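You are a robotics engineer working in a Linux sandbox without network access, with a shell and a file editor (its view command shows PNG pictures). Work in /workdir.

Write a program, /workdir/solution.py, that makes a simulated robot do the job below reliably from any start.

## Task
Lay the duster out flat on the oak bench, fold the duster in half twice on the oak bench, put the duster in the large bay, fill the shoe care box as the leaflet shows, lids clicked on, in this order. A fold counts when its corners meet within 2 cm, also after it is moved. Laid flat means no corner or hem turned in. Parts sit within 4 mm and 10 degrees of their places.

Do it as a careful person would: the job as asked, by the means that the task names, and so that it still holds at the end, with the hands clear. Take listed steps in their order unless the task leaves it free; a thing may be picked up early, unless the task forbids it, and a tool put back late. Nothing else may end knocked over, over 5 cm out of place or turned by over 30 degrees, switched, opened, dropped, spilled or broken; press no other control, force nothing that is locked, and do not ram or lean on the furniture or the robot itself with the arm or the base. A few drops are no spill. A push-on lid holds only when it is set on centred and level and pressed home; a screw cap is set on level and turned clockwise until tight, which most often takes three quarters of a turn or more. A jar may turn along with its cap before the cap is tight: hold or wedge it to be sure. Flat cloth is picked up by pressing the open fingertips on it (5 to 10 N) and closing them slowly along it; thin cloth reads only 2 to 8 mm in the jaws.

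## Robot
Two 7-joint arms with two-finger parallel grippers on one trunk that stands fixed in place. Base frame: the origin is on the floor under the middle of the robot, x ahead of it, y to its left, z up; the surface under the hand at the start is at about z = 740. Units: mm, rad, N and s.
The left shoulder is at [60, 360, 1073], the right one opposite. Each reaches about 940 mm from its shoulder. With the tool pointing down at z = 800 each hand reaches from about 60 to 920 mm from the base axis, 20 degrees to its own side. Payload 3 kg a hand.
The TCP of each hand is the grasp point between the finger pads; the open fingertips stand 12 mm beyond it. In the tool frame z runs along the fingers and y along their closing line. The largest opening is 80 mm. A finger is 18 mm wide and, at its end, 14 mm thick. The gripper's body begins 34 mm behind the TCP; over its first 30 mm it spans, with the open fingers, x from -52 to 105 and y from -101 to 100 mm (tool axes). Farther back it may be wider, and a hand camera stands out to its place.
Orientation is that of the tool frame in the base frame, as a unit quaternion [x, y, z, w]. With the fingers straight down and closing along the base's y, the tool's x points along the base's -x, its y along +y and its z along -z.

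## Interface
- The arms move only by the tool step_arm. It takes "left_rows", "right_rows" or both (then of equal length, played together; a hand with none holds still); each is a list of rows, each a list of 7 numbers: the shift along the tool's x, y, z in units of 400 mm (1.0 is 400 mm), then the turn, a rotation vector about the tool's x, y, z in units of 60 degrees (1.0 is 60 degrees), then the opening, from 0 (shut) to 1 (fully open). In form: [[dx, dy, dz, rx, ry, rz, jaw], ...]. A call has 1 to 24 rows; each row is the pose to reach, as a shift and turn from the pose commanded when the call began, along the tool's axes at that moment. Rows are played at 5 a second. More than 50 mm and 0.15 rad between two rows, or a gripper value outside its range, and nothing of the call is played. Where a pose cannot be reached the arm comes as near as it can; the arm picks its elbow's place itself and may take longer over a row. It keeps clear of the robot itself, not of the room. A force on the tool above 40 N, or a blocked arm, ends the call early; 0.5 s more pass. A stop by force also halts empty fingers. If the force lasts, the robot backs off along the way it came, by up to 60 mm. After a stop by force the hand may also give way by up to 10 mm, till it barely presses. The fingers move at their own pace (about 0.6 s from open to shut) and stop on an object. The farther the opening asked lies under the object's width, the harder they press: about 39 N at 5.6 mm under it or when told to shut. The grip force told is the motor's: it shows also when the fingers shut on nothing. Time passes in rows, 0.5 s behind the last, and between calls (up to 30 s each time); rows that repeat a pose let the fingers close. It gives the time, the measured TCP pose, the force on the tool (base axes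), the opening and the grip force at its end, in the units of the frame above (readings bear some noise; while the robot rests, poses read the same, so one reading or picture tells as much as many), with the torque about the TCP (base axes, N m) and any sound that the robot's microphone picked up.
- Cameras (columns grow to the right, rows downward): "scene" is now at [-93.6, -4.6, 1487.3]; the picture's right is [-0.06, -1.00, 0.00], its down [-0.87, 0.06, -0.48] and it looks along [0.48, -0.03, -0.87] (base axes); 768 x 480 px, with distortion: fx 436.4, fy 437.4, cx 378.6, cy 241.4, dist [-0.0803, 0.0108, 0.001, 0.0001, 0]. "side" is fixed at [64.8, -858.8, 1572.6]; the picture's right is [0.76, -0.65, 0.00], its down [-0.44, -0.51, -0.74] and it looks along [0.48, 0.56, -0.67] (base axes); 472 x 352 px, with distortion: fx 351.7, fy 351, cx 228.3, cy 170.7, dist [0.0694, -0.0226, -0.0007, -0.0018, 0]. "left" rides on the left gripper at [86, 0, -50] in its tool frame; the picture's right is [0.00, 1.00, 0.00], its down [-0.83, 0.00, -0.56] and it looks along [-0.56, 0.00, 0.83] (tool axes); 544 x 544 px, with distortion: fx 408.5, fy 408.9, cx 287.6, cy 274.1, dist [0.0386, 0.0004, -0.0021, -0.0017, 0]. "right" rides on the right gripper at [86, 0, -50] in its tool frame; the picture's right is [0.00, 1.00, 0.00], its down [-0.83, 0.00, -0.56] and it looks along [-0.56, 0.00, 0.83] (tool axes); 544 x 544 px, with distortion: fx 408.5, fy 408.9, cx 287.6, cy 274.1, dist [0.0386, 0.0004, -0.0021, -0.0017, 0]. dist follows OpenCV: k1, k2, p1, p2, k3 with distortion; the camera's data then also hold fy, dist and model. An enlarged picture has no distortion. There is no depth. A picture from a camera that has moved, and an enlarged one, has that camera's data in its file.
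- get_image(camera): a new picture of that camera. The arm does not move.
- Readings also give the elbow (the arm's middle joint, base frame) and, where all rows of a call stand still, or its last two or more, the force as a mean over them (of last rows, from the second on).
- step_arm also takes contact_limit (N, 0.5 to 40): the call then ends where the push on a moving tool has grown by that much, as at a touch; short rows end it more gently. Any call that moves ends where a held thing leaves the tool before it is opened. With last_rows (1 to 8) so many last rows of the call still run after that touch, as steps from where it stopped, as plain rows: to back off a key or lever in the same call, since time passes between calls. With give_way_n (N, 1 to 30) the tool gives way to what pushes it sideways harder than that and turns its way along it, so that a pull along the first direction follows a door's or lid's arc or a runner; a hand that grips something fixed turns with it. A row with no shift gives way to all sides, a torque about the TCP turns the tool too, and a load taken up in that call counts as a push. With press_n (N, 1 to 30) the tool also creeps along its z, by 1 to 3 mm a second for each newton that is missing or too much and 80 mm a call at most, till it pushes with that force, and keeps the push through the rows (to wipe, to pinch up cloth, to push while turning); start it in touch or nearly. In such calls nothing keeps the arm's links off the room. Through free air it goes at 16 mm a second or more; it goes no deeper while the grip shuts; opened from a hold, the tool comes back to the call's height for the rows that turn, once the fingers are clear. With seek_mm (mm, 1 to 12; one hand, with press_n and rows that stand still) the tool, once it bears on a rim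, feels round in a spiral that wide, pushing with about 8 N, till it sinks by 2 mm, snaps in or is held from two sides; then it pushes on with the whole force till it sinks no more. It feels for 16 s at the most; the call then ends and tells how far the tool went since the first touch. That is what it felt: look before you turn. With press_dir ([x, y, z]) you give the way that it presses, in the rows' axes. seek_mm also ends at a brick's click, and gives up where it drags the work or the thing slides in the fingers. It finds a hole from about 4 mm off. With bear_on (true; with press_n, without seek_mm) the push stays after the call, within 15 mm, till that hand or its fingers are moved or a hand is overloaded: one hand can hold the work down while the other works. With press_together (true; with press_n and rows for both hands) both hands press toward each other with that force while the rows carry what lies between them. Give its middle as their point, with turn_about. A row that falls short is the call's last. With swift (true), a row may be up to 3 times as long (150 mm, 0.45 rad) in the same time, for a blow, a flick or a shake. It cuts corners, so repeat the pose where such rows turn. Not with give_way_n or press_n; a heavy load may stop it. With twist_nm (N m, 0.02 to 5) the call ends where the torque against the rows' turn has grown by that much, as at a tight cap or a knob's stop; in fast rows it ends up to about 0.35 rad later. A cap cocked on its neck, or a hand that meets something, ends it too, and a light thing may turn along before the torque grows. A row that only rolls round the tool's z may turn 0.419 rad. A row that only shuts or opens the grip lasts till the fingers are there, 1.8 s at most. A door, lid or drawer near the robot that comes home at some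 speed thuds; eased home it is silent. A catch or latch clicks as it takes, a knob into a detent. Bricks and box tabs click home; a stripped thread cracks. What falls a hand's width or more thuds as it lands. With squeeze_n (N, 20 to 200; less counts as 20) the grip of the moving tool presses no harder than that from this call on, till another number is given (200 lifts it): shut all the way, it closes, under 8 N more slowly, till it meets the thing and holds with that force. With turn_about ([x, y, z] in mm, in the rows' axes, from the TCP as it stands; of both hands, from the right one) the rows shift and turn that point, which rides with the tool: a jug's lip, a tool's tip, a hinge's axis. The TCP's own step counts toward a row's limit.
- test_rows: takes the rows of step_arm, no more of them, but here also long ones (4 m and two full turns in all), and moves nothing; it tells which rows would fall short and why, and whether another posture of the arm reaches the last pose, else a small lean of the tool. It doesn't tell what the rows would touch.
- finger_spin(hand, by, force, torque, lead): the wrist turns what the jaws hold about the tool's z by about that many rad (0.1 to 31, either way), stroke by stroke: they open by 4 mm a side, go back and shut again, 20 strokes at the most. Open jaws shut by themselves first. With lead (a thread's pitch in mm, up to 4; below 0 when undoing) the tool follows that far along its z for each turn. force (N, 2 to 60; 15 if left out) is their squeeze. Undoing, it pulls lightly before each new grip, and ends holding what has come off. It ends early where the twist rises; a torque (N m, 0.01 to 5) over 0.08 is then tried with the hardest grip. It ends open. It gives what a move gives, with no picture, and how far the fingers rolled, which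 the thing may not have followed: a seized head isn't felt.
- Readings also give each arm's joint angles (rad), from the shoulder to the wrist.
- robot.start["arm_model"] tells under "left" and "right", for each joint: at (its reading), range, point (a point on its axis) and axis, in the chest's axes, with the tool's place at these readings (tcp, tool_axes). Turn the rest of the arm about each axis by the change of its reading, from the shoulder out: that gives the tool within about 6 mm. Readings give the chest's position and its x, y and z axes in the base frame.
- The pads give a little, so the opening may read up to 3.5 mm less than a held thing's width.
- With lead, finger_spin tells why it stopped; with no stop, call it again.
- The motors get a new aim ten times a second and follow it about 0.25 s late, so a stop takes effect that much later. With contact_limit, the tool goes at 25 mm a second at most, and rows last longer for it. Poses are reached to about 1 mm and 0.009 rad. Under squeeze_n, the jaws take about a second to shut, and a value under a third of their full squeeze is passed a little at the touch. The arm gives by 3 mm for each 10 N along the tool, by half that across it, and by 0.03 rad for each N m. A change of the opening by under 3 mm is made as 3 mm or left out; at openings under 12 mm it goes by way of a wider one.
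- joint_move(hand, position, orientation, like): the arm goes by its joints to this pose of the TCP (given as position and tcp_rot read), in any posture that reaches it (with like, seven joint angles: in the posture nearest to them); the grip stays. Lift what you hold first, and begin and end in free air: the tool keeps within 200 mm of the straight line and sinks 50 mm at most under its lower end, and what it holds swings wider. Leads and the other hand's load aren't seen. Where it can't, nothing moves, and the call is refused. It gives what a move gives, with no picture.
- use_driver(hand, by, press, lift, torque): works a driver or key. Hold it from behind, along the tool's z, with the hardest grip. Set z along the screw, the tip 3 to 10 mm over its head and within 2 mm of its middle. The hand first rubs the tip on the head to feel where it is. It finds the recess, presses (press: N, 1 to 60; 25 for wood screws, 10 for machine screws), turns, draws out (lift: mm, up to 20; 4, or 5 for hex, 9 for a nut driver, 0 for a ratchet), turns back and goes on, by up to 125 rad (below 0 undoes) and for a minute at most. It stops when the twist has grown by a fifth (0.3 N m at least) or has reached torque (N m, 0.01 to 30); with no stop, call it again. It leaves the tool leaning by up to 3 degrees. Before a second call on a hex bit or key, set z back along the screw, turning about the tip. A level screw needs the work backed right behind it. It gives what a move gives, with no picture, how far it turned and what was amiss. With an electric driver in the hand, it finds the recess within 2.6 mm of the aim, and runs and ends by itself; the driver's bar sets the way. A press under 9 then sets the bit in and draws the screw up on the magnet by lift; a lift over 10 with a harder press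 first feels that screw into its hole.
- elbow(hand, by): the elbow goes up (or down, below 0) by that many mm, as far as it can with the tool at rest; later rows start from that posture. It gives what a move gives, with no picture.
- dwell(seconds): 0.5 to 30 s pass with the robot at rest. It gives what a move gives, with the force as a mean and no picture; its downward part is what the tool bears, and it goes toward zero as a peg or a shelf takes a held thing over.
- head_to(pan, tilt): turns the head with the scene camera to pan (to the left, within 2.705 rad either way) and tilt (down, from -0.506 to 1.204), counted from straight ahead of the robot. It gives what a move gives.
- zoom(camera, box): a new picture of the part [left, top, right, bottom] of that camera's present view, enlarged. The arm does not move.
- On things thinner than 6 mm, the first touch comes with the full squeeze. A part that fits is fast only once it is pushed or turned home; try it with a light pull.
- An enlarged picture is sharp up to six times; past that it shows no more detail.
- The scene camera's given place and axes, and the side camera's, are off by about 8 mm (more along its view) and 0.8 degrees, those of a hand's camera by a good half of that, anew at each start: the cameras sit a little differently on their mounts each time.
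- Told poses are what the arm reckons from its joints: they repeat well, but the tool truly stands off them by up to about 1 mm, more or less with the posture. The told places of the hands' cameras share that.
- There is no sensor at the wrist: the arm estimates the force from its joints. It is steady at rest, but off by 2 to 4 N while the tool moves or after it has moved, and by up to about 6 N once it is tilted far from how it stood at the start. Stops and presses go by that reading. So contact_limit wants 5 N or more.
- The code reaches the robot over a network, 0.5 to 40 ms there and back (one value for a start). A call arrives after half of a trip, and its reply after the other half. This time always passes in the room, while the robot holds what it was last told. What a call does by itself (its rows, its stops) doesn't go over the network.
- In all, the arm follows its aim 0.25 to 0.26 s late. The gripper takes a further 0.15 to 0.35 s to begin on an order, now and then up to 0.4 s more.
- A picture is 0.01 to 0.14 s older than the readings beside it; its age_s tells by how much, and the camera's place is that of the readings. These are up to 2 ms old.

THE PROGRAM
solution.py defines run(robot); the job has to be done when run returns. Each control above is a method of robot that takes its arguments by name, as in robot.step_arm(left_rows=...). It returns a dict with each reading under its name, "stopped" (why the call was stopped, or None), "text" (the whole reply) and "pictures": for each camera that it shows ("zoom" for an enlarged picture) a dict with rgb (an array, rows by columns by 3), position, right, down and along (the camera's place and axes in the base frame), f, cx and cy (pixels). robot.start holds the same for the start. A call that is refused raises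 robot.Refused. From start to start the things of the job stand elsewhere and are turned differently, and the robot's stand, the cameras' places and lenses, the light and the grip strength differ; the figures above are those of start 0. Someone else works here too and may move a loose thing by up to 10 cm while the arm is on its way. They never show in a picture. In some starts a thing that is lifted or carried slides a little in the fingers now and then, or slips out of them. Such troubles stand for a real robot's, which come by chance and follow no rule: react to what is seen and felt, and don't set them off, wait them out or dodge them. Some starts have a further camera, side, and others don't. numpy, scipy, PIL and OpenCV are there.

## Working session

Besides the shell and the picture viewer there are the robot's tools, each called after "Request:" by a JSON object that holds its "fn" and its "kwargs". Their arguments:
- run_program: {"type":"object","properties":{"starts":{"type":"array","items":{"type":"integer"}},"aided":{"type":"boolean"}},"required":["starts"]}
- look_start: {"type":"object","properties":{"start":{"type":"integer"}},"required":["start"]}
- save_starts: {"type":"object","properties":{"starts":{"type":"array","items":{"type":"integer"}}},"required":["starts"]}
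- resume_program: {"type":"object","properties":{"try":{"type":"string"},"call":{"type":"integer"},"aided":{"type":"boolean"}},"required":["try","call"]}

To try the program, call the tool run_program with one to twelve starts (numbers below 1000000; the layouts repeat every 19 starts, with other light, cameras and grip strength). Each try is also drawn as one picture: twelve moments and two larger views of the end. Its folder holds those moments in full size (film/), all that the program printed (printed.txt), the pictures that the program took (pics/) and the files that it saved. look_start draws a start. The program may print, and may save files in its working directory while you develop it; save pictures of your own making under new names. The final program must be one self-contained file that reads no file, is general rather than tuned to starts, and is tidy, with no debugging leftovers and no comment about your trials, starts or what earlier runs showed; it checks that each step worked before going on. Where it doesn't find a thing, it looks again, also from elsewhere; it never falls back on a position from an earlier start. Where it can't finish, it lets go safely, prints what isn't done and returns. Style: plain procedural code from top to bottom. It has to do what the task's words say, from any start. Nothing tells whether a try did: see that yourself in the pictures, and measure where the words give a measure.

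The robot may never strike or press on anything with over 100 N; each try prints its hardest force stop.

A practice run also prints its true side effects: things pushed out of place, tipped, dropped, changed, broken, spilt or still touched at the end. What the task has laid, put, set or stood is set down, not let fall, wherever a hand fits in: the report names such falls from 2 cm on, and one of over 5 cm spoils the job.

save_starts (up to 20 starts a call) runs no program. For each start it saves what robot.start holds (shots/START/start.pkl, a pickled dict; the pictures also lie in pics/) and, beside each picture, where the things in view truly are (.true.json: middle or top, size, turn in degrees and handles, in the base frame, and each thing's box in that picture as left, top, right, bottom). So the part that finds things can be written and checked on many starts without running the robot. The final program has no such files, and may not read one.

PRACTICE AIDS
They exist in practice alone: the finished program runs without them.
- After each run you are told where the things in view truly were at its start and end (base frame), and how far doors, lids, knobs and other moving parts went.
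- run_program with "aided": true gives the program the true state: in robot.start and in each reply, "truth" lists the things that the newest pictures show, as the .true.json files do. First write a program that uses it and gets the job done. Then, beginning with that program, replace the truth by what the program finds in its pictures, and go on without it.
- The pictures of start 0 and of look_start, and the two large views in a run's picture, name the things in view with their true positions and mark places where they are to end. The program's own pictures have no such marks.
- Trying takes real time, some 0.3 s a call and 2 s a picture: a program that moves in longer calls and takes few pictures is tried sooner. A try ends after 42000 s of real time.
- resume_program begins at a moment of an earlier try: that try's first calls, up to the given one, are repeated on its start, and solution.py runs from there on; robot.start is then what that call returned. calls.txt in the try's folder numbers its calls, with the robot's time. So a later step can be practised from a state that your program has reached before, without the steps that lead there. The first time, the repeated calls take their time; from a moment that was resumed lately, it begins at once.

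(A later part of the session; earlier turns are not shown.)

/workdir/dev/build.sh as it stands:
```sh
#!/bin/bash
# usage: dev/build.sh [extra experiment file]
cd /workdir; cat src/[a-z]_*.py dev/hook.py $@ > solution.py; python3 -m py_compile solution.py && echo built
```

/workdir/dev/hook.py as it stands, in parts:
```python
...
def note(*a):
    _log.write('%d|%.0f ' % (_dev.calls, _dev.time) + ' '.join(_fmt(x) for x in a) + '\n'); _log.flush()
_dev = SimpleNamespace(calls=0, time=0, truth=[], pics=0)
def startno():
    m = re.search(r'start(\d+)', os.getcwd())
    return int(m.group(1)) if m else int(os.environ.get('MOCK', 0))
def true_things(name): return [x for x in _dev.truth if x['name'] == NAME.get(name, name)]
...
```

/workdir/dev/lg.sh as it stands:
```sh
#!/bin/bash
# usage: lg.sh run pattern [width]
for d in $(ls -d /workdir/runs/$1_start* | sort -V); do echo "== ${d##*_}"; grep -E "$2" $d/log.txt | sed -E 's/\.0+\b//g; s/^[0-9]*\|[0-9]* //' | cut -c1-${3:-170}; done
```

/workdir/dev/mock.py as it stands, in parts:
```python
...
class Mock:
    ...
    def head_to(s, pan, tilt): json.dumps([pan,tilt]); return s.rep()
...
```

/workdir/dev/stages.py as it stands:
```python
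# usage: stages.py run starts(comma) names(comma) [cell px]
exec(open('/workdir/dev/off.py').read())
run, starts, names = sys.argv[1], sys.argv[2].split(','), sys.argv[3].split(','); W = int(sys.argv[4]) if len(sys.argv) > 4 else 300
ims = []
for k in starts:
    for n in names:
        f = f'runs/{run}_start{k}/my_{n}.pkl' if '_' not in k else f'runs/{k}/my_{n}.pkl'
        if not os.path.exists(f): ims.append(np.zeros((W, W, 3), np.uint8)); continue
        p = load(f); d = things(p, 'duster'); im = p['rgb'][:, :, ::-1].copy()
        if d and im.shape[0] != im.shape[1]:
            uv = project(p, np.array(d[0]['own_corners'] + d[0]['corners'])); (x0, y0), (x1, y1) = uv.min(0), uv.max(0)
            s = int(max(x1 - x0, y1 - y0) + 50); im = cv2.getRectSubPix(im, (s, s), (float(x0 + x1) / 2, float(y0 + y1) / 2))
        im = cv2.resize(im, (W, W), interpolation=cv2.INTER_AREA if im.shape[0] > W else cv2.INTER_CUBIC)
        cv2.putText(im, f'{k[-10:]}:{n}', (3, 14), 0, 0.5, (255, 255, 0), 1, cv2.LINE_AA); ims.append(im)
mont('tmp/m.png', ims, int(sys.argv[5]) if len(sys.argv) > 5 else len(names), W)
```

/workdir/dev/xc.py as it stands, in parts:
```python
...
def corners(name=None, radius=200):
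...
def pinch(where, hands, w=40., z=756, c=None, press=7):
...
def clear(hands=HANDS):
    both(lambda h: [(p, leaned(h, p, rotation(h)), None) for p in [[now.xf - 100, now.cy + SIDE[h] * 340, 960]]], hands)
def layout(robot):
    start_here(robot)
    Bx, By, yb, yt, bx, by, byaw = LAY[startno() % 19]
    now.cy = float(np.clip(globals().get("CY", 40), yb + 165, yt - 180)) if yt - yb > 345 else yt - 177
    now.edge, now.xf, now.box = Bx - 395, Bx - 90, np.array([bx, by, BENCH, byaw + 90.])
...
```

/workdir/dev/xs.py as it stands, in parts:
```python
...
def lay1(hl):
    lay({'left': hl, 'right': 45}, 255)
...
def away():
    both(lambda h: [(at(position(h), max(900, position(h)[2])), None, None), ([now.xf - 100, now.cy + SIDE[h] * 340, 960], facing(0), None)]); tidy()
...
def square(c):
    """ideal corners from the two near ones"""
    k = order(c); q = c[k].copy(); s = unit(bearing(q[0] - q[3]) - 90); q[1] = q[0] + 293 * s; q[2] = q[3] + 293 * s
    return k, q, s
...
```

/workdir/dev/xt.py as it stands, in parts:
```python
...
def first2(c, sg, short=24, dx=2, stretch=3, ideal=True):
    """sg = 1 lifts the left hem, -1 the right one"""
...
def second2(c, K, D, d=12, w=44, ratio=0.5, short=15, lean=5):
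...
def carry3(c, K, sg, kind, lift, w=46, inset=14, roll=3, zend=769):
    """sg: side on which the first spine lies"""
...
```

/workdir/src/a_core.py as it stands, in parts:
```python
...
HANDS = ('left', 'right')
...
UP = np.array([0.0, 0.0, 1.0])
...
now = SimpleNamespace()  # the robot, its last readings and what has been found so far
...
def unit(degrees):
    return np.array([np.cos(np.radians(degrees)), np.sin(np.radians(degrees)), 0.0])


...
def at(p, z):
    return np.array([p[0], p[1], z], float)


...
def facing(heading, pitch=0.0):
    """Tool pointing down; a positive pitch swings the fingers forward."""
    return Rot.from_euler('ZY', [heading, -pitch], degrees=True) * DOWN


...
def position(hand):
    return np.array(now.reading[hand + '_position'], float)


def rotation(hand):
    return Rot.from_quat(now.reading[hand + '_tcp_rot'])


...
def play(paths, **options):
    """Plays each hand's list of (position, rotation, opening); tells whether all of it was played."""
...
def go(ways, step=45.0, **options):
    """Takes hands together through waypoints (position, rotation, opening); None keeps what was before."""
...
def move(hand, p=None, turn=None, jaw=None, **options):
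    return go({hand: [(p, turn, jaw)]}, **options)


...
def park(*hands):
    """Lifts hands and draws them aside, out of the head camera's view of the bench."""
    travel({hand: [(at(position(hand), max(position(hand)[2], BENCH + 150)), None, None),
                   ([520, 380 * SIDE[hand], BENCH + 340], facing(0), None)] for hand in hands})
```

View /workdir/tmp/m.png

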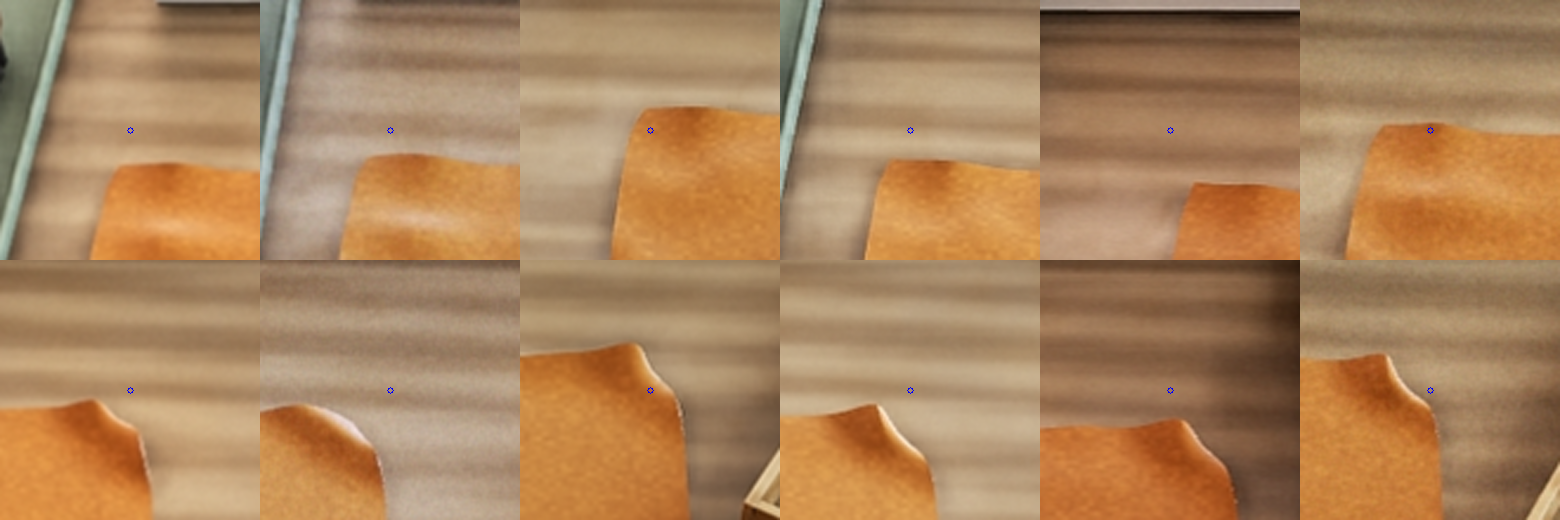

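```bash
cd /workdir; cat >> dev/xt.py <<'E'
def iron3(q, inward, outward):
    h = 'right'; u = unit(-42); ridge = q + 14 * u
    go({h: [(at(ridge + 4 * u, 790), None, 0), (at(ridge + 4 * u, 768), None, 0)]})
    go({h: [(at(ridge + (4 - inward) * u, 754), None, 0)]}, step=4); p = position(h)
    play({h: [(p, rotation(h), 0)] * 3 + [(p + outward * t * u, rotation(h), 0) for t in (.25, .5, .75, 1, 1) if outward]}, press_n=6)
    move(h, position(h) + 70 * UP)
def spread3(robot, inward, outward):
    layout(robot); _dev.truth = robot.start['truth']['things'] if isinstance(robot.start['truth'], dict) else robot.start['truth']
    c = np.array(true_things('duster')[0]['own_corners'])
    now.reading = robot.head_to(pan=0.0, tilt=0.9); park(*HANDS); corners()
    move('left', at(c[0], 900), facing(-127))
    pinch(lambda c, h, e: (c[0] - (11 + e) * unit(-37), facing(-127)), ['left'], w=40, c=c)
    go({'left': [(position('left') + 70 * UP, None, None), (at(c[3] + [130, 170, 0], 850), facing(-70), None)]}, step=35)
    c = corners(); move('right', at(c[3], 900), facing(8))
    pinch(lambda c, h, e: (c[3] - (11 + e) * unit(-82), facing(8)), ['right'], c=c)
    lay1(68); q = position('right'); now.focus = [now.xf - 130, now.cy, 740]
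    def err(tag):
        c = corners(); k, Q, s = square(c); note('IRON', tag, (c[k] - Q).round().astype(int)[1:3], true_things('duster')[0]['top_z'], c[k[2]] - q)
    err('before'); iron3(q, inward, outward); clear(); c = corners('b', 230); err('after')
    return c
E
cat > dev/x11.py <<'E'
STARTS = [0, 2, 3, 6, 9, 12, 13, 15]
CY = 40
def main(robot):
    V = STARTS.index(startno()); inward, outward = [(16, 20), (24, 28), (4, 0), (16, 0)][V % 4]; lift = (80, 62)[(V + V // 4) % 2]; d = (13, 20)[V // 4]
    note('VARIANT', inward, outward, 'd', d, 'lift', lift)
    c = spread3(robot, inward, outward); away()
    K = first2(c, 1, short=20, dx=3); away(); c = corners('f', 200); note('ERR1', c[K[0]] - c[K[1]], c[K[2]] - c[K[3]])
    second2(c, K, 'right', d=d, ratio=0.55, lean=5 if d == 13 else 8)
    away(); c = corners('i', 160); carry3(c, K, 1, 'A', lift)
E
dev/build.sh dev/xc.py dev/xs.py dev/xt.py dev/x11.py; for k in 0; do python3 dev/mock.py $k; grep -i "error\|Traceback\|END\|VARIANT" /tmp/mockrun/log.txt | cut -c1-200; done
```

```text
built
0 ok 110.6
0|0 VARIANT 16 20 d 13 lift 80
76|111 END A 80 xy 410 3d 410 [[319,-258,0],[30,-288,0],[288,30,0]] change [[29,-548,0],[-260,-288,0],[288,-260,0]] at [[52,564],[-235,533],[-205,245],[83,275]]
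76|111 END real 0.41
```

Request:
{"fn": "run_program", "kwargs": {"starts": [0,2,3,6,9,12,13,15], "aided": true}}

```text
start 0: the program ran to its end; ended at 149 s after 78 calls; force stops 0; side effects: none; picture: runs/035_start0/film.png
truly, at the start (base frame, mm): duster middle [439.0, -38.0, 758.0], its own corners [[504.0, -127.0, 757.0], [449.0, -74.0, 741.0], [364.0, -21.0, 741.0], [402.0, -136.0, 746.0]], 27% lying open; oak bench top [645.0, -62.0, 740.0], turned -90.0 degrees; large bay top [488.0, -406.0, 748.0], turned -96.0 degrees; shoe care box middle [550.0, -412.0, 758.0], turned -96.0 degrees; polish tin middle [471.0, 247.0, 755.0], turned -94.0 degrees; polish tin middle [482.0, 397.0, 755.0], turned -94.0 degrees; polish tin middle [476.0, 322.0, 755.0], turned -94.0 degrees; polish dauber middle [692.0, 326.0, 790.0], turned -94.0 degrees; polish dauber middle [697.0, 386.0, 790.0], turned -94.0 degrees; shining brush middle [631.0, 270.0, 763.0], turned -94.0 degrees; polish lid middle [561.0, 316.0, 750.0], turned -94.0 degrees; polish lid middle [555.0, 241.0, 750.0], turned -94.0 degrees; polish lid middle [567.0, 390.0, 750.0], turned -94.0 degrees; polish tray middle [576.0, 315.0, 756.0], turned -94.0 degrees; shoe care leaflet middle [775.0, -62.0, 873.0], turned -90.0 degrees
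truly, at the end (base frame, mm): duster middle [508.0, -384.0, 757.0], its own corners [[581.0, -358.0, 776.0], [592.0, -324.0, 772.0], [567.0, -303.0, 775.0], [471.0, -361.0, 752.0]], 27% lying open; oak bench top [645.0, -62.0, 740.0], turned -90.0 degrees; large bay top [488.0, -406.0, 748.0], turned -96.0 degrees; shoe care box middle [550.0, -412.0, 758.0], turned -96.0 degrees; polish tin middle [471.0, 247.0, 755.0], turned -94.0 degrees; polish tin middle [482.0, 397.0, 755.0], turned -94.0 degrees; polish tin middle [476.0, 322.0, 755.0], turned -94.0 degrees; polish dauber middle [692.0, 326.0, 790.0], turned -94.0 degrees; polish dauber middle [697.0, 386.0, 790.0], turned -94.0 degrees; shining brush middle [631.0, 270.0, 763.0], turned -94.0 degrees; polish lid middle [561.0, 316.0, 750.0], turned -94.0 degrees; polish lid middle [555.0, 241.0, 750.0], turned -94.0 degrees; polish lid middle [567.0, 390.0, 750.0], turned -94.0 degrees; polish tray middle [576.0, 315.0, 756.0], turned -94.0 degrees; yellow t-shirt middle [742.0, 549.0, 772.0], its own corners (two of the hem, then the upper outer ends) [[821.0, 553.0, 741.0], [749.0, 545.0, 741.0], [693.0, 648.0, 741.0], [796.0, 472.0, 741.0]], the middle of its top edge [658.0, 572.0, 745.0], 20% lying open

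start 2: the program ran to its end; ended at 137 s after 77 calls; force stops 0; side effects: none; picture: runs/035_start2/film.png
truly, at the start (base frame, mm): duster middle [539.0, 62.0, 758.0], its own corners [[604.0, -27.0, 757.0], [549.0, 26.0, 741.0], [464.0, 79.0, 741.0], [502.0, -36.0, 746.0]], 27% lying open; oak bench top [745.0, 38.0, 740.0], turned -90.0 degrees; large bay top [617.0, -260.0, 748.0], turned -98.0 degrees; shoe care box middle [679.0, -268.0, 758.0], turned -98.0 degrees; polish tin middle [560.0, 293.0, 755.0], turned -90.0 degrees; polish tin middle [560.0, 443.0, 755.0], turned -90.0 degrees; polish tin middle [560.0, 368.0, 755.0], turned -90.0 degrees; polish dauber middle [775.0, 388.0, 790.0], turned -90.0 degrees; polish dauber middle [775.0, 448.0, 790.0], turned -90.0 degrees; shining brush middle [718.0, 328.0, 763.0], turned -90.0 degrees; polish lid middle [645.0, 368.0, 750.0], turned -90.0 degrees; polish lid middle [645.0, 293.0, 750.0], turned -90.0 degrees; polish lid middle [645.0, 443.0, 750.0], turned -90.0 degrees; shoe care leaflet middle [875.0, 38.0, 873.0], turned -90.0 degrees
truly, at the end (base frame, mm): duster middle [616.0, -259.0, 754.0], its own corners [[706.0, -215.0, 771.0], [692.0, -208.0, 749.0], [675.0, -201.0, 750.0], [688.0, -217.0, 751.0]], 26% lying open; oak bench top [745.0, 38.0, 740.0], turned -90.0 degrees; large bay top [617.0, -260.0, 748.0], turned -98.0 degrees; shoe care box middle [679.0, -268.0, 758.0], turned -98.0 degrees; polish tin middle [560.0, 293.0, 755.0], turned -90.0 degrees; polish tin middle [560.0, 443.0, 755.0], turned -90.0 degrees; polish tin middle [560.0, 368.0, 755.0], turned -90.0 degrees; polish dauber middle [775.0, 388.0, 790.0], turned -90.0 degrees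; polish dauber middle [775.0, 448.0, 790.0], turned -90.0 degrees; shining brush middle [718.0, 328.0, 763.0], turned -90.0 degrees; polish lid middle [645.0, 368.0, 750.0], turned -90.0 degrees; polish lid middle [645.0, 293.0, 750.0], turned -90.0 degrees; polish lid middle [645.0, 443.0, 750.0], turned -90.0 degrees; polish tray middle [660.0, 368.0, 756.0], turned -90.0 degrees; yellow t-shirt middle [842.0, 649.0, 772.0], its own corners (two of the hem, then the upper outer ends) [[921.0, 653.0, 741.0], [849.0, 645.0, 741.0], [793.0, 748.0, 741.0], [896.0, 572.0, 741.0]], the middle of its top edge [758.0, 672.0, 745.0], 20% lying open

start 3: the program ran to its end; ended at 133 s after 77 calls; force stops 2, the hardest at 40 N; side effects: none; picture: runs/035_start3/film.png
truly, at the start (base frame, mm): duster middle [539.0, -38.0, 758.0], its own corners [[604.0, -127.0, 757.0], [549.0, -74.0, 741.0], [464.0, -21.0, 741.0], [502.0, -136.0, 746.0]], 27% lying open; oak bench top [745.0, -62.0, 740.0], turned -90.0 degrees; large bay top [568.0, -354.0, 748.0], turned -105.0 degrees; shoe care box middle [629.0, -370.0, 758.0], turned -105.0 degrees; polish tin middle [574.0, 218.0, 755.0], turned -91.0 degrees; polish tin middle [576.0, 368.0, 755.0], turned -91.0 degrees; polish tin middle [575.0, 293.0, 755.0], turned -91.0 degrees; polish dauber middle [790.0, 310.0, 790.0], turned -91.0 degrees; polish dauber middle [791.0, 370.0, 790.0], turned -91.0 degrees; shining brush middle [733.0, 251.0, 763.0], turned -91.0 degrees; polish lid middle [660.0, 292.0, 750.0], turned -91.0 degrees; polish lid middle [659.0, 217.0, 750.0], turned -91.0 degrees; polish lid middle [661.0, 367.0, 750.0], turned -91.0 degrees; polish tray middle [675.0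, 292.0, 756.0], turned -91.0 degrees; shoe care leaflet middle [875.0, -62.0, 873.0], turned -90.0 degrees
truly, at the end (base frame, mm): duster middle [588.0, -236.0, 759.0], its own corners [[615.0, -415.0, 762.0], [579.0, -177.0, 741.0], [677.0, -127.0, 741.0], [677.0, -222.0, 741.0]], 37% lying open; oak bench top [745.0, -62.0, 740.0], turned -90.0 degrees; large bay top [561.0, -359.0, 748.0], turned -102.0 degrees; shoe care box middle [623.0, -372.0, 758.0], turned -102.0 degrees; polish tin middle [574.0, 218.0, 755.0], turned -91.0 degrees; polish tin middle [576.0, 368.0, 755.0], turned -91.0 degrees; polish tin middle [575.0, 293.0, 755.0], turned -91.0 degrees; polish dauber middle [790.0, 310.0, 790.0], turned -91.0 degrees; polish dauber middle [791.0, 370.0, 790.0], turned -91.0 degrees; shining brush middle [733.0, 251.0, 763.0], turned -91.0 degrees; polish lid middle [660.0, 292.0, 750.0], turned -91.0 degrees; polish lid middle [659.0, 217.0, 750.0], turned -91.0 degrees; polish lid middle [661.0, 367.0, 750.0], turned -91.0 degrees; polish tray middle [675.0, 292.0, 756.0], turned -91.0 degrees; yellow t-shirt middle [842.0, 549.0, 772.0], its own corners (two of the hem, then the upper outer ends) [[921.0, 553.0, 741.0], [849.0, 545.0, 741.0], [793.0, 648.0, 741.0], [896.0, 472.0, 741.0]], the middle of its top edge [758.0, 572.0, 745.0], 20% lying open

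start 6: the program ran to its end; ended at 138 s after 77 calls; force stops 0; side effects: none; picture: runs/035_start6/film.png
truly, at the start (base frame, mm): duster middle [439.0, 12.0, 758.0], its own corners [[504.0, -77.0, 757.0], [449.0, -24.0, 741.0], [364.0, 29.0, 741.0], [402.0, -86.0, 746.0]], 27% lying open; oak bench top [645.0, -12.0, 740.0], turned -90.0 degrees; large bay top [481.0, -314.0, 748.0], turned -121.0 degrees; shoe care box middle [535.0, -346.0, 758.0], turned -121.0 degrees; polish tin middle [474.0, 269.0, 755.0], turned -90.0 degrees; polish tin middle [473.0, 419.0, 755.0], turned -90.0 degrees; polish tin middle [473.0, 344.0, 755.0], turned -90.0 degrees; polish dauber middle [688.0, 366.0, 790.0], turned -90.0 degrees; polish dauber middle [688.0, 426.0, 790.0], turned -90.0 degrees; shining brush middle [632.0, 305.0, 763.0], turned -90.0 degrees; polish lid middle [558.0, 344.0, 750.0], turned -90.0 degrees; polish lid middle [559.0, 269.0, 750.0], turned -90.0 degrees; polish lid middle [558.0, 419.0, 750.0], turned -90.0 degrees; polish tray middle [573.0, 345.0, 756.0], turned -90.0 degrees; shoe care leaflet middle [775.0, -12.0, 873.0], turned -90.0 degrees
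truly, at the end (base frame, mm): duster middle [478.0, -316.0, 755.0], its own corners [[586.0, -279.0, 760.0], [591.0, -308.0, 754.0], [517.0, -222.0, 749.0], [450.0, -351.0, 754.0]], 31% lying open; oak bench top [645.0, -12.0, 740.0], turned -90.0 degrees; large bay top [481.0, -314.0, 748.0], turned -121.0 degrees; shoe care box middle [535.0, -346.0, 758.0], turned -121.0 degrees; polish tin middle [474.0, 269.0, 755.0], turned -90.0 degrees; polish tin middle [473.0, 419.0, 755.0], turned -90.0 degrees; polish tin middle [473.0, 344.0, 755.0], turned -90.0 degrees; polish dauber middle [688.0, 366.0, 790.0], turned -90.0 degrees; polish dauber middle [688.0, 426.0, 790.0], turned -90.0 degrees; shining brush middle [632.0, 305.0, 763.0], turned -90.0 degrees; polish lid middle [558.0, 344.0, 750.0], turned -90.0 degrees; polish lid middle [559.0, 269.0, 750.0], turned -90.0 degrees; polish lid middle [558.0, 419.0, 750.0], turned -90.0 degrees; polish tray middle [573.0, 345.0, 756.0], turned -90.0 degrees; yellow t-shirt middle [742.0, 599.0, 772.0], its own corners (two of the hem, then the upper outer ends) [[821.0, 603.0, 741.0], [749.0, 595.0, 741.0], [693.0, 698.0, 741.0], [796.0, 522.0, 741.0]], the middle of its top edge [658.0, 622.0, 745.0], 20% lying open

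start 9: the program ran to its end; ended at 158 s after 77 calls; force stops 0; side effects: none; picture: runs/035_start9/film.png
truly, at the start (base frame, mm): duster middle [489.0, 62.0, 758.0], its own corners [[554.0, -27.0, 757.0], [499.0, 26.0, 741.0], [414.0, 79.0, 741.0], [452.0, -36.0, 746.0]], 27% lying open; oak bench top [695.0, 38.0, 740.0], turned -90.0 degrees; large bay top [555.0, -264.0, 748.0], turned -121.0 degrees; shoe care box middle [609.0, -296.0, 758.0], turned -121.0 degrees; polish tin middle [538.0, 334.0, 755.0], turned -93.0 degrees; polish tin middle [546.0, 484.0, 755.0], turned -93.0 degrees; polish tin middle [542.0, 409.0, 755.0], turned -93.0 degrees; polish dauber middle [758.0, 418.0, 790.0], turned -93.0 degrees; polish dauber middle [761.0, 478.0, 790.0], turned -93.0 degrees; shining brush middle [698.0, 361.0, 763.0], turned -93.0 degrees; polish lid middle [627.0, 405.0, 750.0], turned -93.0 degrees; polish lid middle [623.0, 330.0, 750.0], turned -93.0 degrees; polish lid middle [631.0, 480.0, 750.0], turned -93.0 degrees; polish tray middle [642.0, 404.0, 756.0], turned -93.0 degrees; shoe care leaflet middle [835.0, 43.0, 873.0], turned -90.0 degrees
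truly, at the end (base frame, mm): duster middle [556.0, -262.0, 755.0], its own corners [[642.0, -232.0, 768.0], [650.0, -226.0, 749.0], [649.0, -233.0, 749.0], [641.0, -227.0, 751.0]], 25% lying open; oak bench top [695.0, 38.0, 740.0], turned -90.0 degrees; large bay top [555.0, -264.0, 748.0], turned -121.0 degrees; shoe care box middle [609.0, -296.0, 758.0], turned -121.0 degrees; polish tin middle [538.0, 334.0, 755.0], turned -93.0 degrees; polish tin middle [546.0, 484.0, 755.0], turned -93.0 degrees; polish tin middle [542.0, 409.0, 755.0], turned -93.0 degrees; polish dauber middle [758.0, 418.0, 790.0], turned -93.0 degrees; polish dauber middle [761.0, 478.0, 790.0], turned -93.0 degrees; shining brush middle [698.0, 361.0, 763.0], turned -93.0 degrees; polish lid middle [627.0, 405.0, 750.0], turned -93.0 degrees; polish lid middle [623.0, 330.0, 750.0], turned -93.0 degrees; polish lid middle [631.0, 480.0, 750.0], turned -93.0 degrees; polish tray middle [642.0, 404.0, 756.0], turned -93.0 degrees; yellow t-shirt middle [792.0, 649.0, 772.0], its own corners (two of the hem, then the upper outer ends) [[871.0, 653.0, 741.0], [799.0, 645.0, 741.0], [743.0, 748.0, 741.0], [846.0, 572.0, 741.0]], the middle of its top edge [708.0, 672.0, 745.0], 20% lying open

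start 12: the program ran to its end; ended at 146 s after 77 calls; force stops 0; side effects: none; picture: runs/035_start12/film.png
truly, at the start (base frame, mm): duster middle [439.0, -138.0, 758.0], its own corners [[504.0, -227.0, 757.0], [449.0, -174.0, 741.0], [364.0, -121.0, 741.0], [402.0, -236.0, 746.0]], 27% lying open; oak bench top [645.0, -162.0, 740.0], turned -90.0 degrees; large bay top [458.0, -450.0, 748.0], turned -115.0 degrees; shoe care box middle [515.0, -475.0, 758.0], turned -115.0 degrees; polish tin middle [458.0, 122.0, 755.0], turned -94.0 degrees; polish tin middle [469.0, 272.0, 755.0], turned -94.0 degrees; polish tin middle [464.0, 197.0, 755.0], turned -94.0 degrees; polish dauber middle [680.0, 201.0, 790.0], turned -94.0 degrees; polish dauber middle [684.0, 261.0, 790.0], turned -94.0 degrees; shining brush middle [618.0, 145.0, 763.0], turned -94.0 degrees; polish lid middle [549.0, 190.0, 750.0], turned -94.0 degrees; polish lid middle [543.0, 116.0, 750.0], turned -94.0 degrees; polish lid middle [554.0, 265.0, 750.0], turned -94.0 degrees; shoe care leaflet middle [788.0, -174.0, 873.0], turned -92.0 degrees; polish tray middle [563.0, 189.0, 756.0], turned -94.0 degrees
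truly, at the end (base frame, mm): duster middle [458.0, -450.0, 753.0], its own corners [[559.0, -437.0, 756.0], [538.0, -401.0, 749.0], [539.0, -400.0, 750.0], [547.0, -414.0, 749.0]], 28% lying open; oak bench top [645.0, -162.0, 740.0], turned -90.0 degrees; large bay top [458.0, -450.0, 748.0], turned -115.0 degrees; shoe care box middle [515.0, -475.0, 758.0], turned -115.0 degrees; polish tin middle [458.0, 122.0, 755.0], turned -94.0 degrees; polish tin middle [469.0, 272.0, 755.0], turned -94.0 degrees; polish tin middle [464.0, 197.0, 755.0], turned -94.0 degrees; polish dauber middle [680.0, 201.0, 790.0], turned -94.0 degrees; polish dauber middle [684.0, 261.0, 790.0], turned -94.0 degrees; shining brush middle [618.0, 145.0, 763.0], turned -94.0 degrees; polish lid middle [549.0, 190.0, 750.0], turned -94.0 degrees; polish lid middle [543.0, 116.0, 750.0], turned -94.0 degrees; polish lid middle [554.0, 265.0, 750.0], turned -94.0 degrees; polish tray middle [563.0, 189.0, 756.0], turned -94.0 degrees; yellow t-shirt middle [742.0, 449.0, 772.0], its own corners (two of the hem, then the upper outer ends) [[821.0, 453.0, 741.0], [749.0, 445.0, 741.0], [693.0, 548.0, 741.0], [797.0, 372.0, 741.0]], the middle of its top edge [658.0, 472.0, 745.0], 20% lying open; shoe care leaflet middle [788.0, -174.0, 873.0], turned -92.0 degrees

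start 13: the program ran to its end; ended at 142 s after 77 calls; force stops 0; side effects: none; picture: runs/035_start13/film.png
truly, at the start (base frame, mm): duster middle [489.0, -38.0, 758.0], its own corners [[554.0, -127.0, 757.0], [499.0, -74.0, 741.0], [414.0, -21.0, 741.0], [452.0, -136.0, 746.0]], 27% lying open; oak bench top [695.0, -62.0, 740.0], turned -90.0 degrees; large bay top [545.0, -414.0, 748.0], turned -86.0 degrees; shoe care box middle [607.0, -409.0, 758.0], turned -86.0 degrees; polish tin middle [508.0, 211.0, 755.0], turned -93.0 degrees; polish tin middle [515.0, 360.0, 755.0], turned -93.0 degrees; polish tin middle [511.0, 285.0, 755.0], turned -93.0 degrees; polish dauber middle [727.0, 296.0, 790.0], turned -93.0 degrees; polish dauber middle [730.0, 356.0, 790.0], turned -93.0 degrees; shining brush middle [667.0, 238.0, 763.0], turned -93.0 degrees; polish lid middle [596.0, 282.0, 750.0], turned -93.0 degrees; polish lid middle [593.0, 207.0, 750.0], turned -93.0 degrees; polish lid middle [600.0, 357.0, 750.0], turned -93.0 degrees; polish tray middle [611.0, 281.0, 756.0], turned -93.0 degrees; shoe care leaflet middle [825.0, -62.0, 873.0], turned -90.0 degrees
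truly, at the end (base frame, mm): duster middle [546.0, -406.0, 752.0], its own corners [[612.0, -342.0, 764.0], [602.0, -330.0, 749.0], [602.0, -322.0, 749.0], [605.0, -326.0, 751.0]], 27% lying open; oak bench top [695.0, -62.0, 740.0], turned -90.0 degrees; large bay top [545.0, -414.0, 748.0], turned -86.0 degrees; shoe care box middle [607.0, -409.0, 758.0], turned -86.0 degrees; polish tin middle [508.0, 211.0, 755.0], turned -93.0 degrees; polish tin middle [515.0, 360.0, 755.0], turned -93.0 degrees; polish tin middle [511.0, 285.0, 755.0], turned -93.0 degrees; polish dauber middle [727.0, 296.0, 790.0], turned -93.0 degrees; polish dauber middle [730.0, 356.0, 790.0], turned -93.0 degrees; shining brush middle [667.0, 238.0, 763.0], turned -93.0 degrees; polish lid middle [596.0, 282.0, 750.0], turned -93.0 degrees; polish lid middle [593.0, 207.0, 750.0], turned -93.0 degrees; polish lid middle [600.0, 357.0, 750.0], turned -93.0 degrees; polish tray middle [611.0, 281.0, 756.0], turned -93.0 degrees; yellow t-shirt middle [792.0, 549.0, 772.0], its own corners (two of the hem, then the upper outer ends) [[871.0, 553.0, 741.0], [799.0, 545.0, 741.0], [743.0, 647.0, 741.0], [847.0, 472.0, 741.0]], the middle of its top edge [708.0, 571.0, 745.0], 20% lying open

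start 15: the program ran to its end; ended at 140 s after 77 calls; force stops 0; side effects: none; picture: runs/035_start15/film.png
truly, at the start (base frame, mm): duster middle [589.0, 12.0, 758.0], its own corners [[654.0, -77.0, 757.0], [599.0, -23.0, 741.0], [514.0, 29.0, 741.0], [552.0, -86.0, 746.0]], 27% lying open; oak bench top [795.0, -12.0, 740.0], turned -90.0 degrees; large bay top [605.0, -251.0, 748.0], turned -112.0 degrees; shoe care box middle [664.0, -274.0, 758.0], turned -112.0 degrees; polish tin middle [608.0, 295.0, 755.0], turned -98.0 degrees; polish tin middle [629.0, 443.0, 755.0], turned -98.0 degrees; polish tin middle [619.0, 369.0, 755.0], turned -98.0 degrees; polish dauber middle [835.0, 359.0, 790.0], turned -98.0 degrees; polish dauber middle [843.0, 418.0, 790.0], turned -98.0 degrees; shining brush middle [770.0, 307.0, 763.0], turned -98.0 degrees; polish lid middle [703.0, 357.0, 750.0], turned -98.0 degrees; polish lid middle [692.0, 283.0, 750.0], turned -98.0 degrees; polish lid middle [713.0, 431.0, 750.0], turned -98.0 degrees; polish tray middle [718.0, 355.0, 756.0], turned -98.0 degrees
truly, at the end (base frame, mm): duster middle [608.0, -245.0, 754.0], its own corners [[707.0, -215.0, 763.0], [707.0, -211.0, 749.0], [678.0, -188.0, 750.0], [666.0, -205.0, 752.0]], 28% lying open; oak bench top [795.0, -12.0, 740.0], turned -90.0 degrees; large bay top [605.0, -251.0, 748.0], turned -112.0 degrees; shoe care box middle [664.0, -274.0, 758.0], turned -112.0 degrees; polish tin middle [608.0, 295.0, 755.0], turned -98.0 degrees; polish tin middle [629.0, 443.0, 755.0], turned -98.0 degrees; polish tin middle [619.0, 369.0, 755.0], turned -98.0 degrees; polish dauber middle [835.0, 359.0, 790.0], turned -98.0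 degrees; polish dauber middle [843.0, 418.0, 790.0], turned -98.0 degrees; shining brush middle [770.0, 307.0, 763.0], turned -98.0 degrees; polish lid middle [703.0, 357.0, 750.0], turned -98.0 degrees; polish lid middle [692.0, 283.0, 750.0], turned -98.0 degrees; polish lid middle [713.0, 431.0, 750.0], turned -98.0 degrees; polish tray middle [718.0, 355.0, 756.0], turned -98.0 degrees; yellow t-shirt middle [892.0, 599.0, 772.0], its own corners (two of the hem, then the upper outer ends) [[971.0, 604.0, 741.0], [899.0, 595.0, 741.0], [843.0, 698.0, 741.0], [946.0, 522.0, 741.0]], the middle of its top edge [808.0, 622.0, 745.0], 20% lying open
```

```bash
cd /workdir; dev/lg.sh 035 "VARIANT|ERR|END [Ac]|IRON|DRAG|TEXT|free|Error|hang" 135; python3 dev/stages.py 035 0,2,3,6,9,12,13,15 b,f,h2,i,m1 190 10
```

```text
== start0
VARIANT 16 20 d 13 lift 80
IRON before [[0,5,4],[-3,19,-6]] 752 [7.2,-14.8,-120.9]
IRON after [[0,4,3],[0,11,-6]] 747 [24.2,-32.8,-120.9]
ERR1 [1,3,17] [2,8,11]
  TEXT stopped in row 15 (right hand): the held thing left the tool; the commanded pose is now the measured one
DRAG [[-21,-7,1],[-22,2,1],[7,5,0],[6,4,-1]]
hang True [3.8,11]
free True {'right': [[-3, -64, 741], [27, -19, 741]]} held {'right': '[0.80,46.3,-45.4]'}
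ERR2 xy 176 3d 177 [[-22,-96,1],[-89,67,13],[-27,-50,0]] tcp [-32.9,-74.1,52.9]
ERR2 xy 174 3d 174 [[-22,-93,2],[-90,67,13],[-28,-49,0]]
SLID [-1.8,1.6,0] -1.1 change [[2,1,0],[0,1,-2],[1,0,0]]
DRAG [[10,-20,-1],[4,20,2],[11,5,0],[14,11,0]]
END A 80 xy 127 3d 128 [[-53,-20,1],[-68,89,-23],[-18,-27,-3]] change [[-53,76,-1],[35,45,-36],[-2,27,-3]] at [[-52,-31],[87,-52],[94,9
== start2
VARIANT 24 28 d 13 lift 62
IRON before [[-3,3,1],[-4,21,-7]] 754 [11.2,-10.2,-120.3]
IRON after [[-3,4,0],[-10,22,-7]] 750 [24.2,-22.2,-120.3]
ERR1 [13,-9,21] [2,6,12]
DRAG [[-37,9,6],[-24,6,11],[5,-1,0],[4,-1,0]]
hang True [3,2.9]
free True {'right': [[-2, -51, 741], [22, -22, 741]]} held {'right': '[-0.20,-5.1,3.8]'}
ERR2 xy 40 3d 44 [[-10,-30,30],[-10,-13,15],[-25,-31,0]] tcp [-25.6,-8.6,53.1]
ERR2 xy 40 3d 40 [[-3,-31,18],[-9,-15,3],[-25,-31,0]]
SLID [-0.63,2.9,0] -2 change [[1,0,-1],[0,0,0],[1,0,0]]
DRAG [[3,0,1],[3,-1,-1],[2,-4,0],[3,0,0]]
END A 62 xy 34 3d 40 [[-10,-33,21],[-14,-15,1],[-5,-18,-1]] change [[-5,-2,3],[-4,-1,-2],[22,11,-1]] at [[-73,-70],[64,-69],[81,56],[-5
== start3
VARIANT 4 0 d 13 lift 80
IRON before [[-4,4,0],[-1,23,-6]] 752 [14.1,-9.6,-121.9]
IRON after [[-4,4,0],[1,16,-6]] 749 [16.1,-16.6,-121.9]
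ERR1 [3,47,8] [7,-8,14]
DRAG [[-24,-2,21],[-20,19,23],[3,-2,0],[3,0,1]]
hang True [0,3.8]
free True {'right': [[-17, -68, 750], [22, -138, 741]]} held {'right': '[8.9,-4,6.5]'}
ERR2 xy 85 3d 85 [[-54,37,36],[-37,3,5],[-54,65,0]] tcp [-58.1,30.1,53.3]
ERR2 xy 86 3d 90 [[-51,38,64],[-38,-18,0],[-55,66,0]]
  TEXT stopped in row 6 (right hand): the force on the tool passed its limit at 40 N (the readings are from after the stop); the comman
SLID [-10.2,-108.1,0] 26.8 change [[-159,330,-194],[-91,148,-31],[67,157,-4]]
  TEXT stopped in row 4 (right hand): the force on the tool passed its limit at 40 N (the readings are from after the stop); the comman
DRAG [[-1,4,1],[-1,1,0],[0,0,0],[0,0,0]]
END A 80 xy 295 3d 295 [[-294,-15,21],[-92,-25,0],[-74,82,0]] change [[-184,203,-191],[-95,110,-31],[23,133,-4]] at [[22,-28],[60,-47],
== start6
VARIANT 16 0 d 13 lift 62
IRON before [[-2,3,2],[-4,21,-6]] 754 [10.5,-10.2,-120.9]
IRON after [[-2,3,2],[-4,21,-6]] 750 [10.5,-10.2,-120.9]
ERR1 [6,13,19] [6,7,11]
DRAG [[-26,-8,-4],[-16,9,2],[2,5,0],[1,5,0]]
hang True [3.6,10.6]
free True {'right': [[-6, -70, 742], [47, 45, 741]]} held {'right': '[-4.9,32.4,-50.4]'}
ERR2 xy 147 3d 148 [[-9,-99,4],[-134,-21,13],[-46,-117,0]] tcp [-35.2,-92.8,52.1]
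ERR2 xy 148 3d 149 [[-8,-98,3],[-134,-20,13],[-45,-117,0]]
SLID [-2.7,2.8,0] -2.7 change [[1,6,17],[-1,-2,-1],[2,7,0]]
DRAG [[1,-4,0],[2,4,-11],[0,-5,0],[-3,1,0]]
END A 62 xy 154 3d 154 [[-13,-89,11],[-145,-9,5],[-36,-108,5]] change [[-4,9,8],[-11,9,-8],[10,8,5]] at [[-74,-65],[91,-69],[71,83],[-9
== start9
VARIANT 16 20 d 20 lift 62
IRON before [[-2,2,1],[-3,19,-6]] 754 [11.1,-13.5,-121.3]
IRON after [[-1,3,1],[-7,20,-6]] 750 [19.1,-22.5,-121.3]
ERR1 [3,-1,27] [1,6,13]
DRAG [[-40,-3,2],[-16,0,11],[6,-3,-1],[5,-3,0]]
hang True [0,3]
free True {'right': [[-1, -100, 741], [11, -106, 741]]} held {'right': '[3,-21.1,6.8]'}
ERR2 xy 16 3d 24 [[1,-1,18],[1,7,0],[-13,7,0]] tcp [-26.9,19.8,53.3]
ERR2 xy 17 3d 24 [[2,-1,17],[2,4,0],[-13,6,0]]
SLID [-2.2,-1.4,0] 0.44 change [[-3,-5,6],[-1,-2,1],[0,-8,0]]
DRAG [[0,2,-1],[1,4,0],[1,4,0],[0,3,0]]
END A 62 xy 10 3d 21 [[-3,7,19],[1,10,2],[7,3,0]] change [[-5,8,2],[-1,6,2],[20,-3,0]] at [[-64,-72],[59,-65],[61,81],[-72,70]]
== start12
VARIANT 24 28 d 20 lift 80
IRON before [[-3,1,0],[-4,25,-8]] 753 [9,-9.3,-121.4]
IRON after [[-1,1,0],[-8,13,-8]] 751 [23,-29.3,-121.4]
ERR1 [3,7,22] [2,7,12]
DRAG [[-14,4,-19],[-14,5,0],[4,2,0],[4,2,0]]
hang True [3.7,2.7]
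free True {'right': [[-7, -83, 741], [7, -77, 741]]} held {'right': '[20.5,-4.9,-21.6]'}
ERR2 xy 20 3d 22 [[-9,-15,13],[-11,5,3],[-14,-6,0]] tcp [-21.7,4.3,53.5]
ERR2 xy 25 3d 25 [[-9,-22,6],[-13,3,3],[-14,-6,0]]
SLID [-0.45,-1.7,0] -0.87 change [[4,1,-2],[0,-1,0],[1,0,0]]
DRAG [[1,-11,1],[2,-8,0],[1,-5,0],[2,-5,0]]
END A 80 xy 42 3d 42 [[-25,-34,6],[-9,-13,-1],[-1,0,-1]] change [[-17,-11,0],[4,-15,-4],[13,7,-1]] at [[-69,-75],[66,-75],[85,53],[-92,
== start13
VARIANT 4 0 d 20 lift 62
IRON before [[0,4,3],[-2,19,-6]] 752 [9.5,-15.3,-121.4]
IRON after [[0,4,3],[-1,12,-6]] 750 [10.5,-22.3,-121.4]
ERR1 [1,1,18] [3,6,11]
DRAG [[-20,-3,0],[-26,1,0],[7,0,0],[7,-1,0]]
hang True [3.7,4.3]
free True {'right': [[3, -76, 741], [14, -77, 741]]} held {'right': '[4.9,-21.3,-12.6]'}
ERR2 xy 14 3d 20 [[0,-5,15],[-5,-2,2],[-13,-1,0]] tcp [-22.8,20.8,53.4]
ERR2 xy 16 3d 17 [[2,-5,8],[0,-2,1],[-13,-1,0]]
SLID [-2.1,2.3,0] -1.2 change [[2,1,1],[1,0,0],[1,2,0]]
DRAG [[19,-11,1],[20,-8,0],[17,-8,0],[19,-8,0]]
END A 62 xy 22 3d 27 [[-21,-9,15],[-4,-3,2],[-8,1,0]] change [[-23,-4,7],[-4,-1,1],[5,3,0]] at [[-81,74],[-69,-72],[69,-68],[63,87]]
== start15
VARIANT 16 0 d 20 lift 80
IRON before [[1,4,3],[-1,18,-5]] 751 [9.2,-17.4,-120.8]
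IRON after [[0,4,3],[0,13,-5]] 749 [10.2,-22.4,-120.8]
ERR1 [-9,-21,15] [4,-2,13]
DRAG [[-35,-3,16],[-33,1,0],[1,-1,0],[1,-1,0]]
hang True [0.80,3.8]
free True {'right': [[-3, -105, 743], [18, -69, 741]]} held {'right': '[-6.3,-20.4,1]'}
ERR2 xy 44 3d 45 [[-11,-33,29],[-22,-6,2],[-20,-39,0]] tcp [-26.7,-0.90,52.7]
ERR2 xy 45 3d 45 [[-2,-34,12],[-21,3,3],[-20,-40,0]]
SLID [-26.1,3.5,0] -25.1 change [[1,-1,-1],[0,0,0],[1,0,0]]
DRAG [[5,-13,1],[9,-7,0],[3,-12,0],[10,-10,0]]
END A 80 xy 42 3d 44 [[-14,-37,13],[-20,5,2],[-10,-36,-1]] change [[-12,-3,1],[1,2,-1],[10,4,-1]] at [[-74,-68],[76,-60],[78,74],[-81,7
```

View /workdir/tmp/m.png

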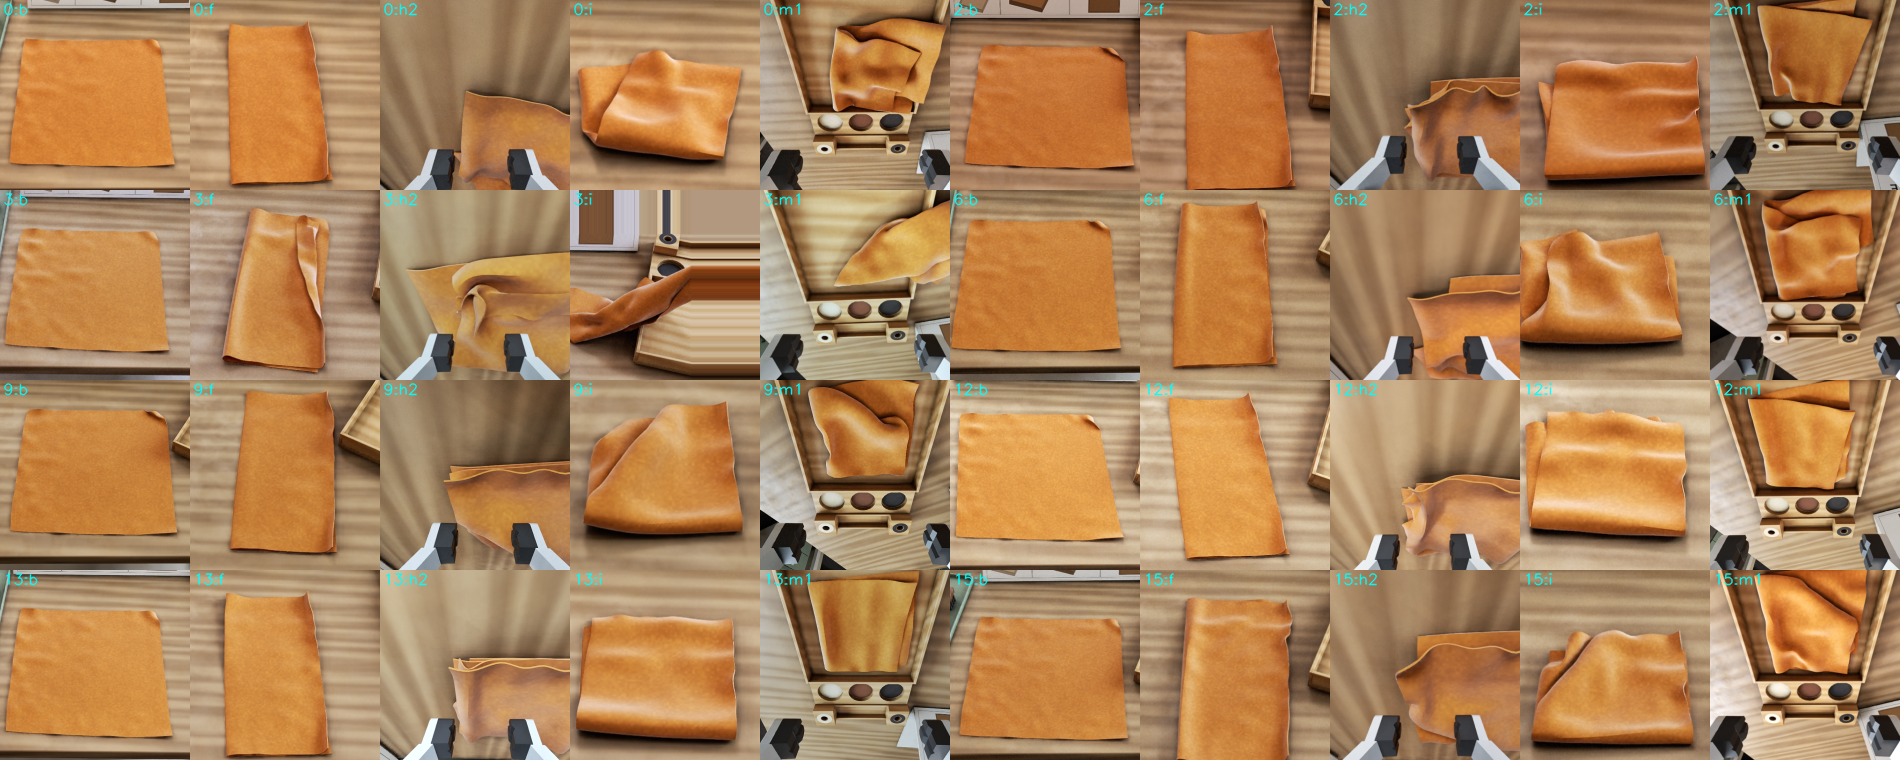

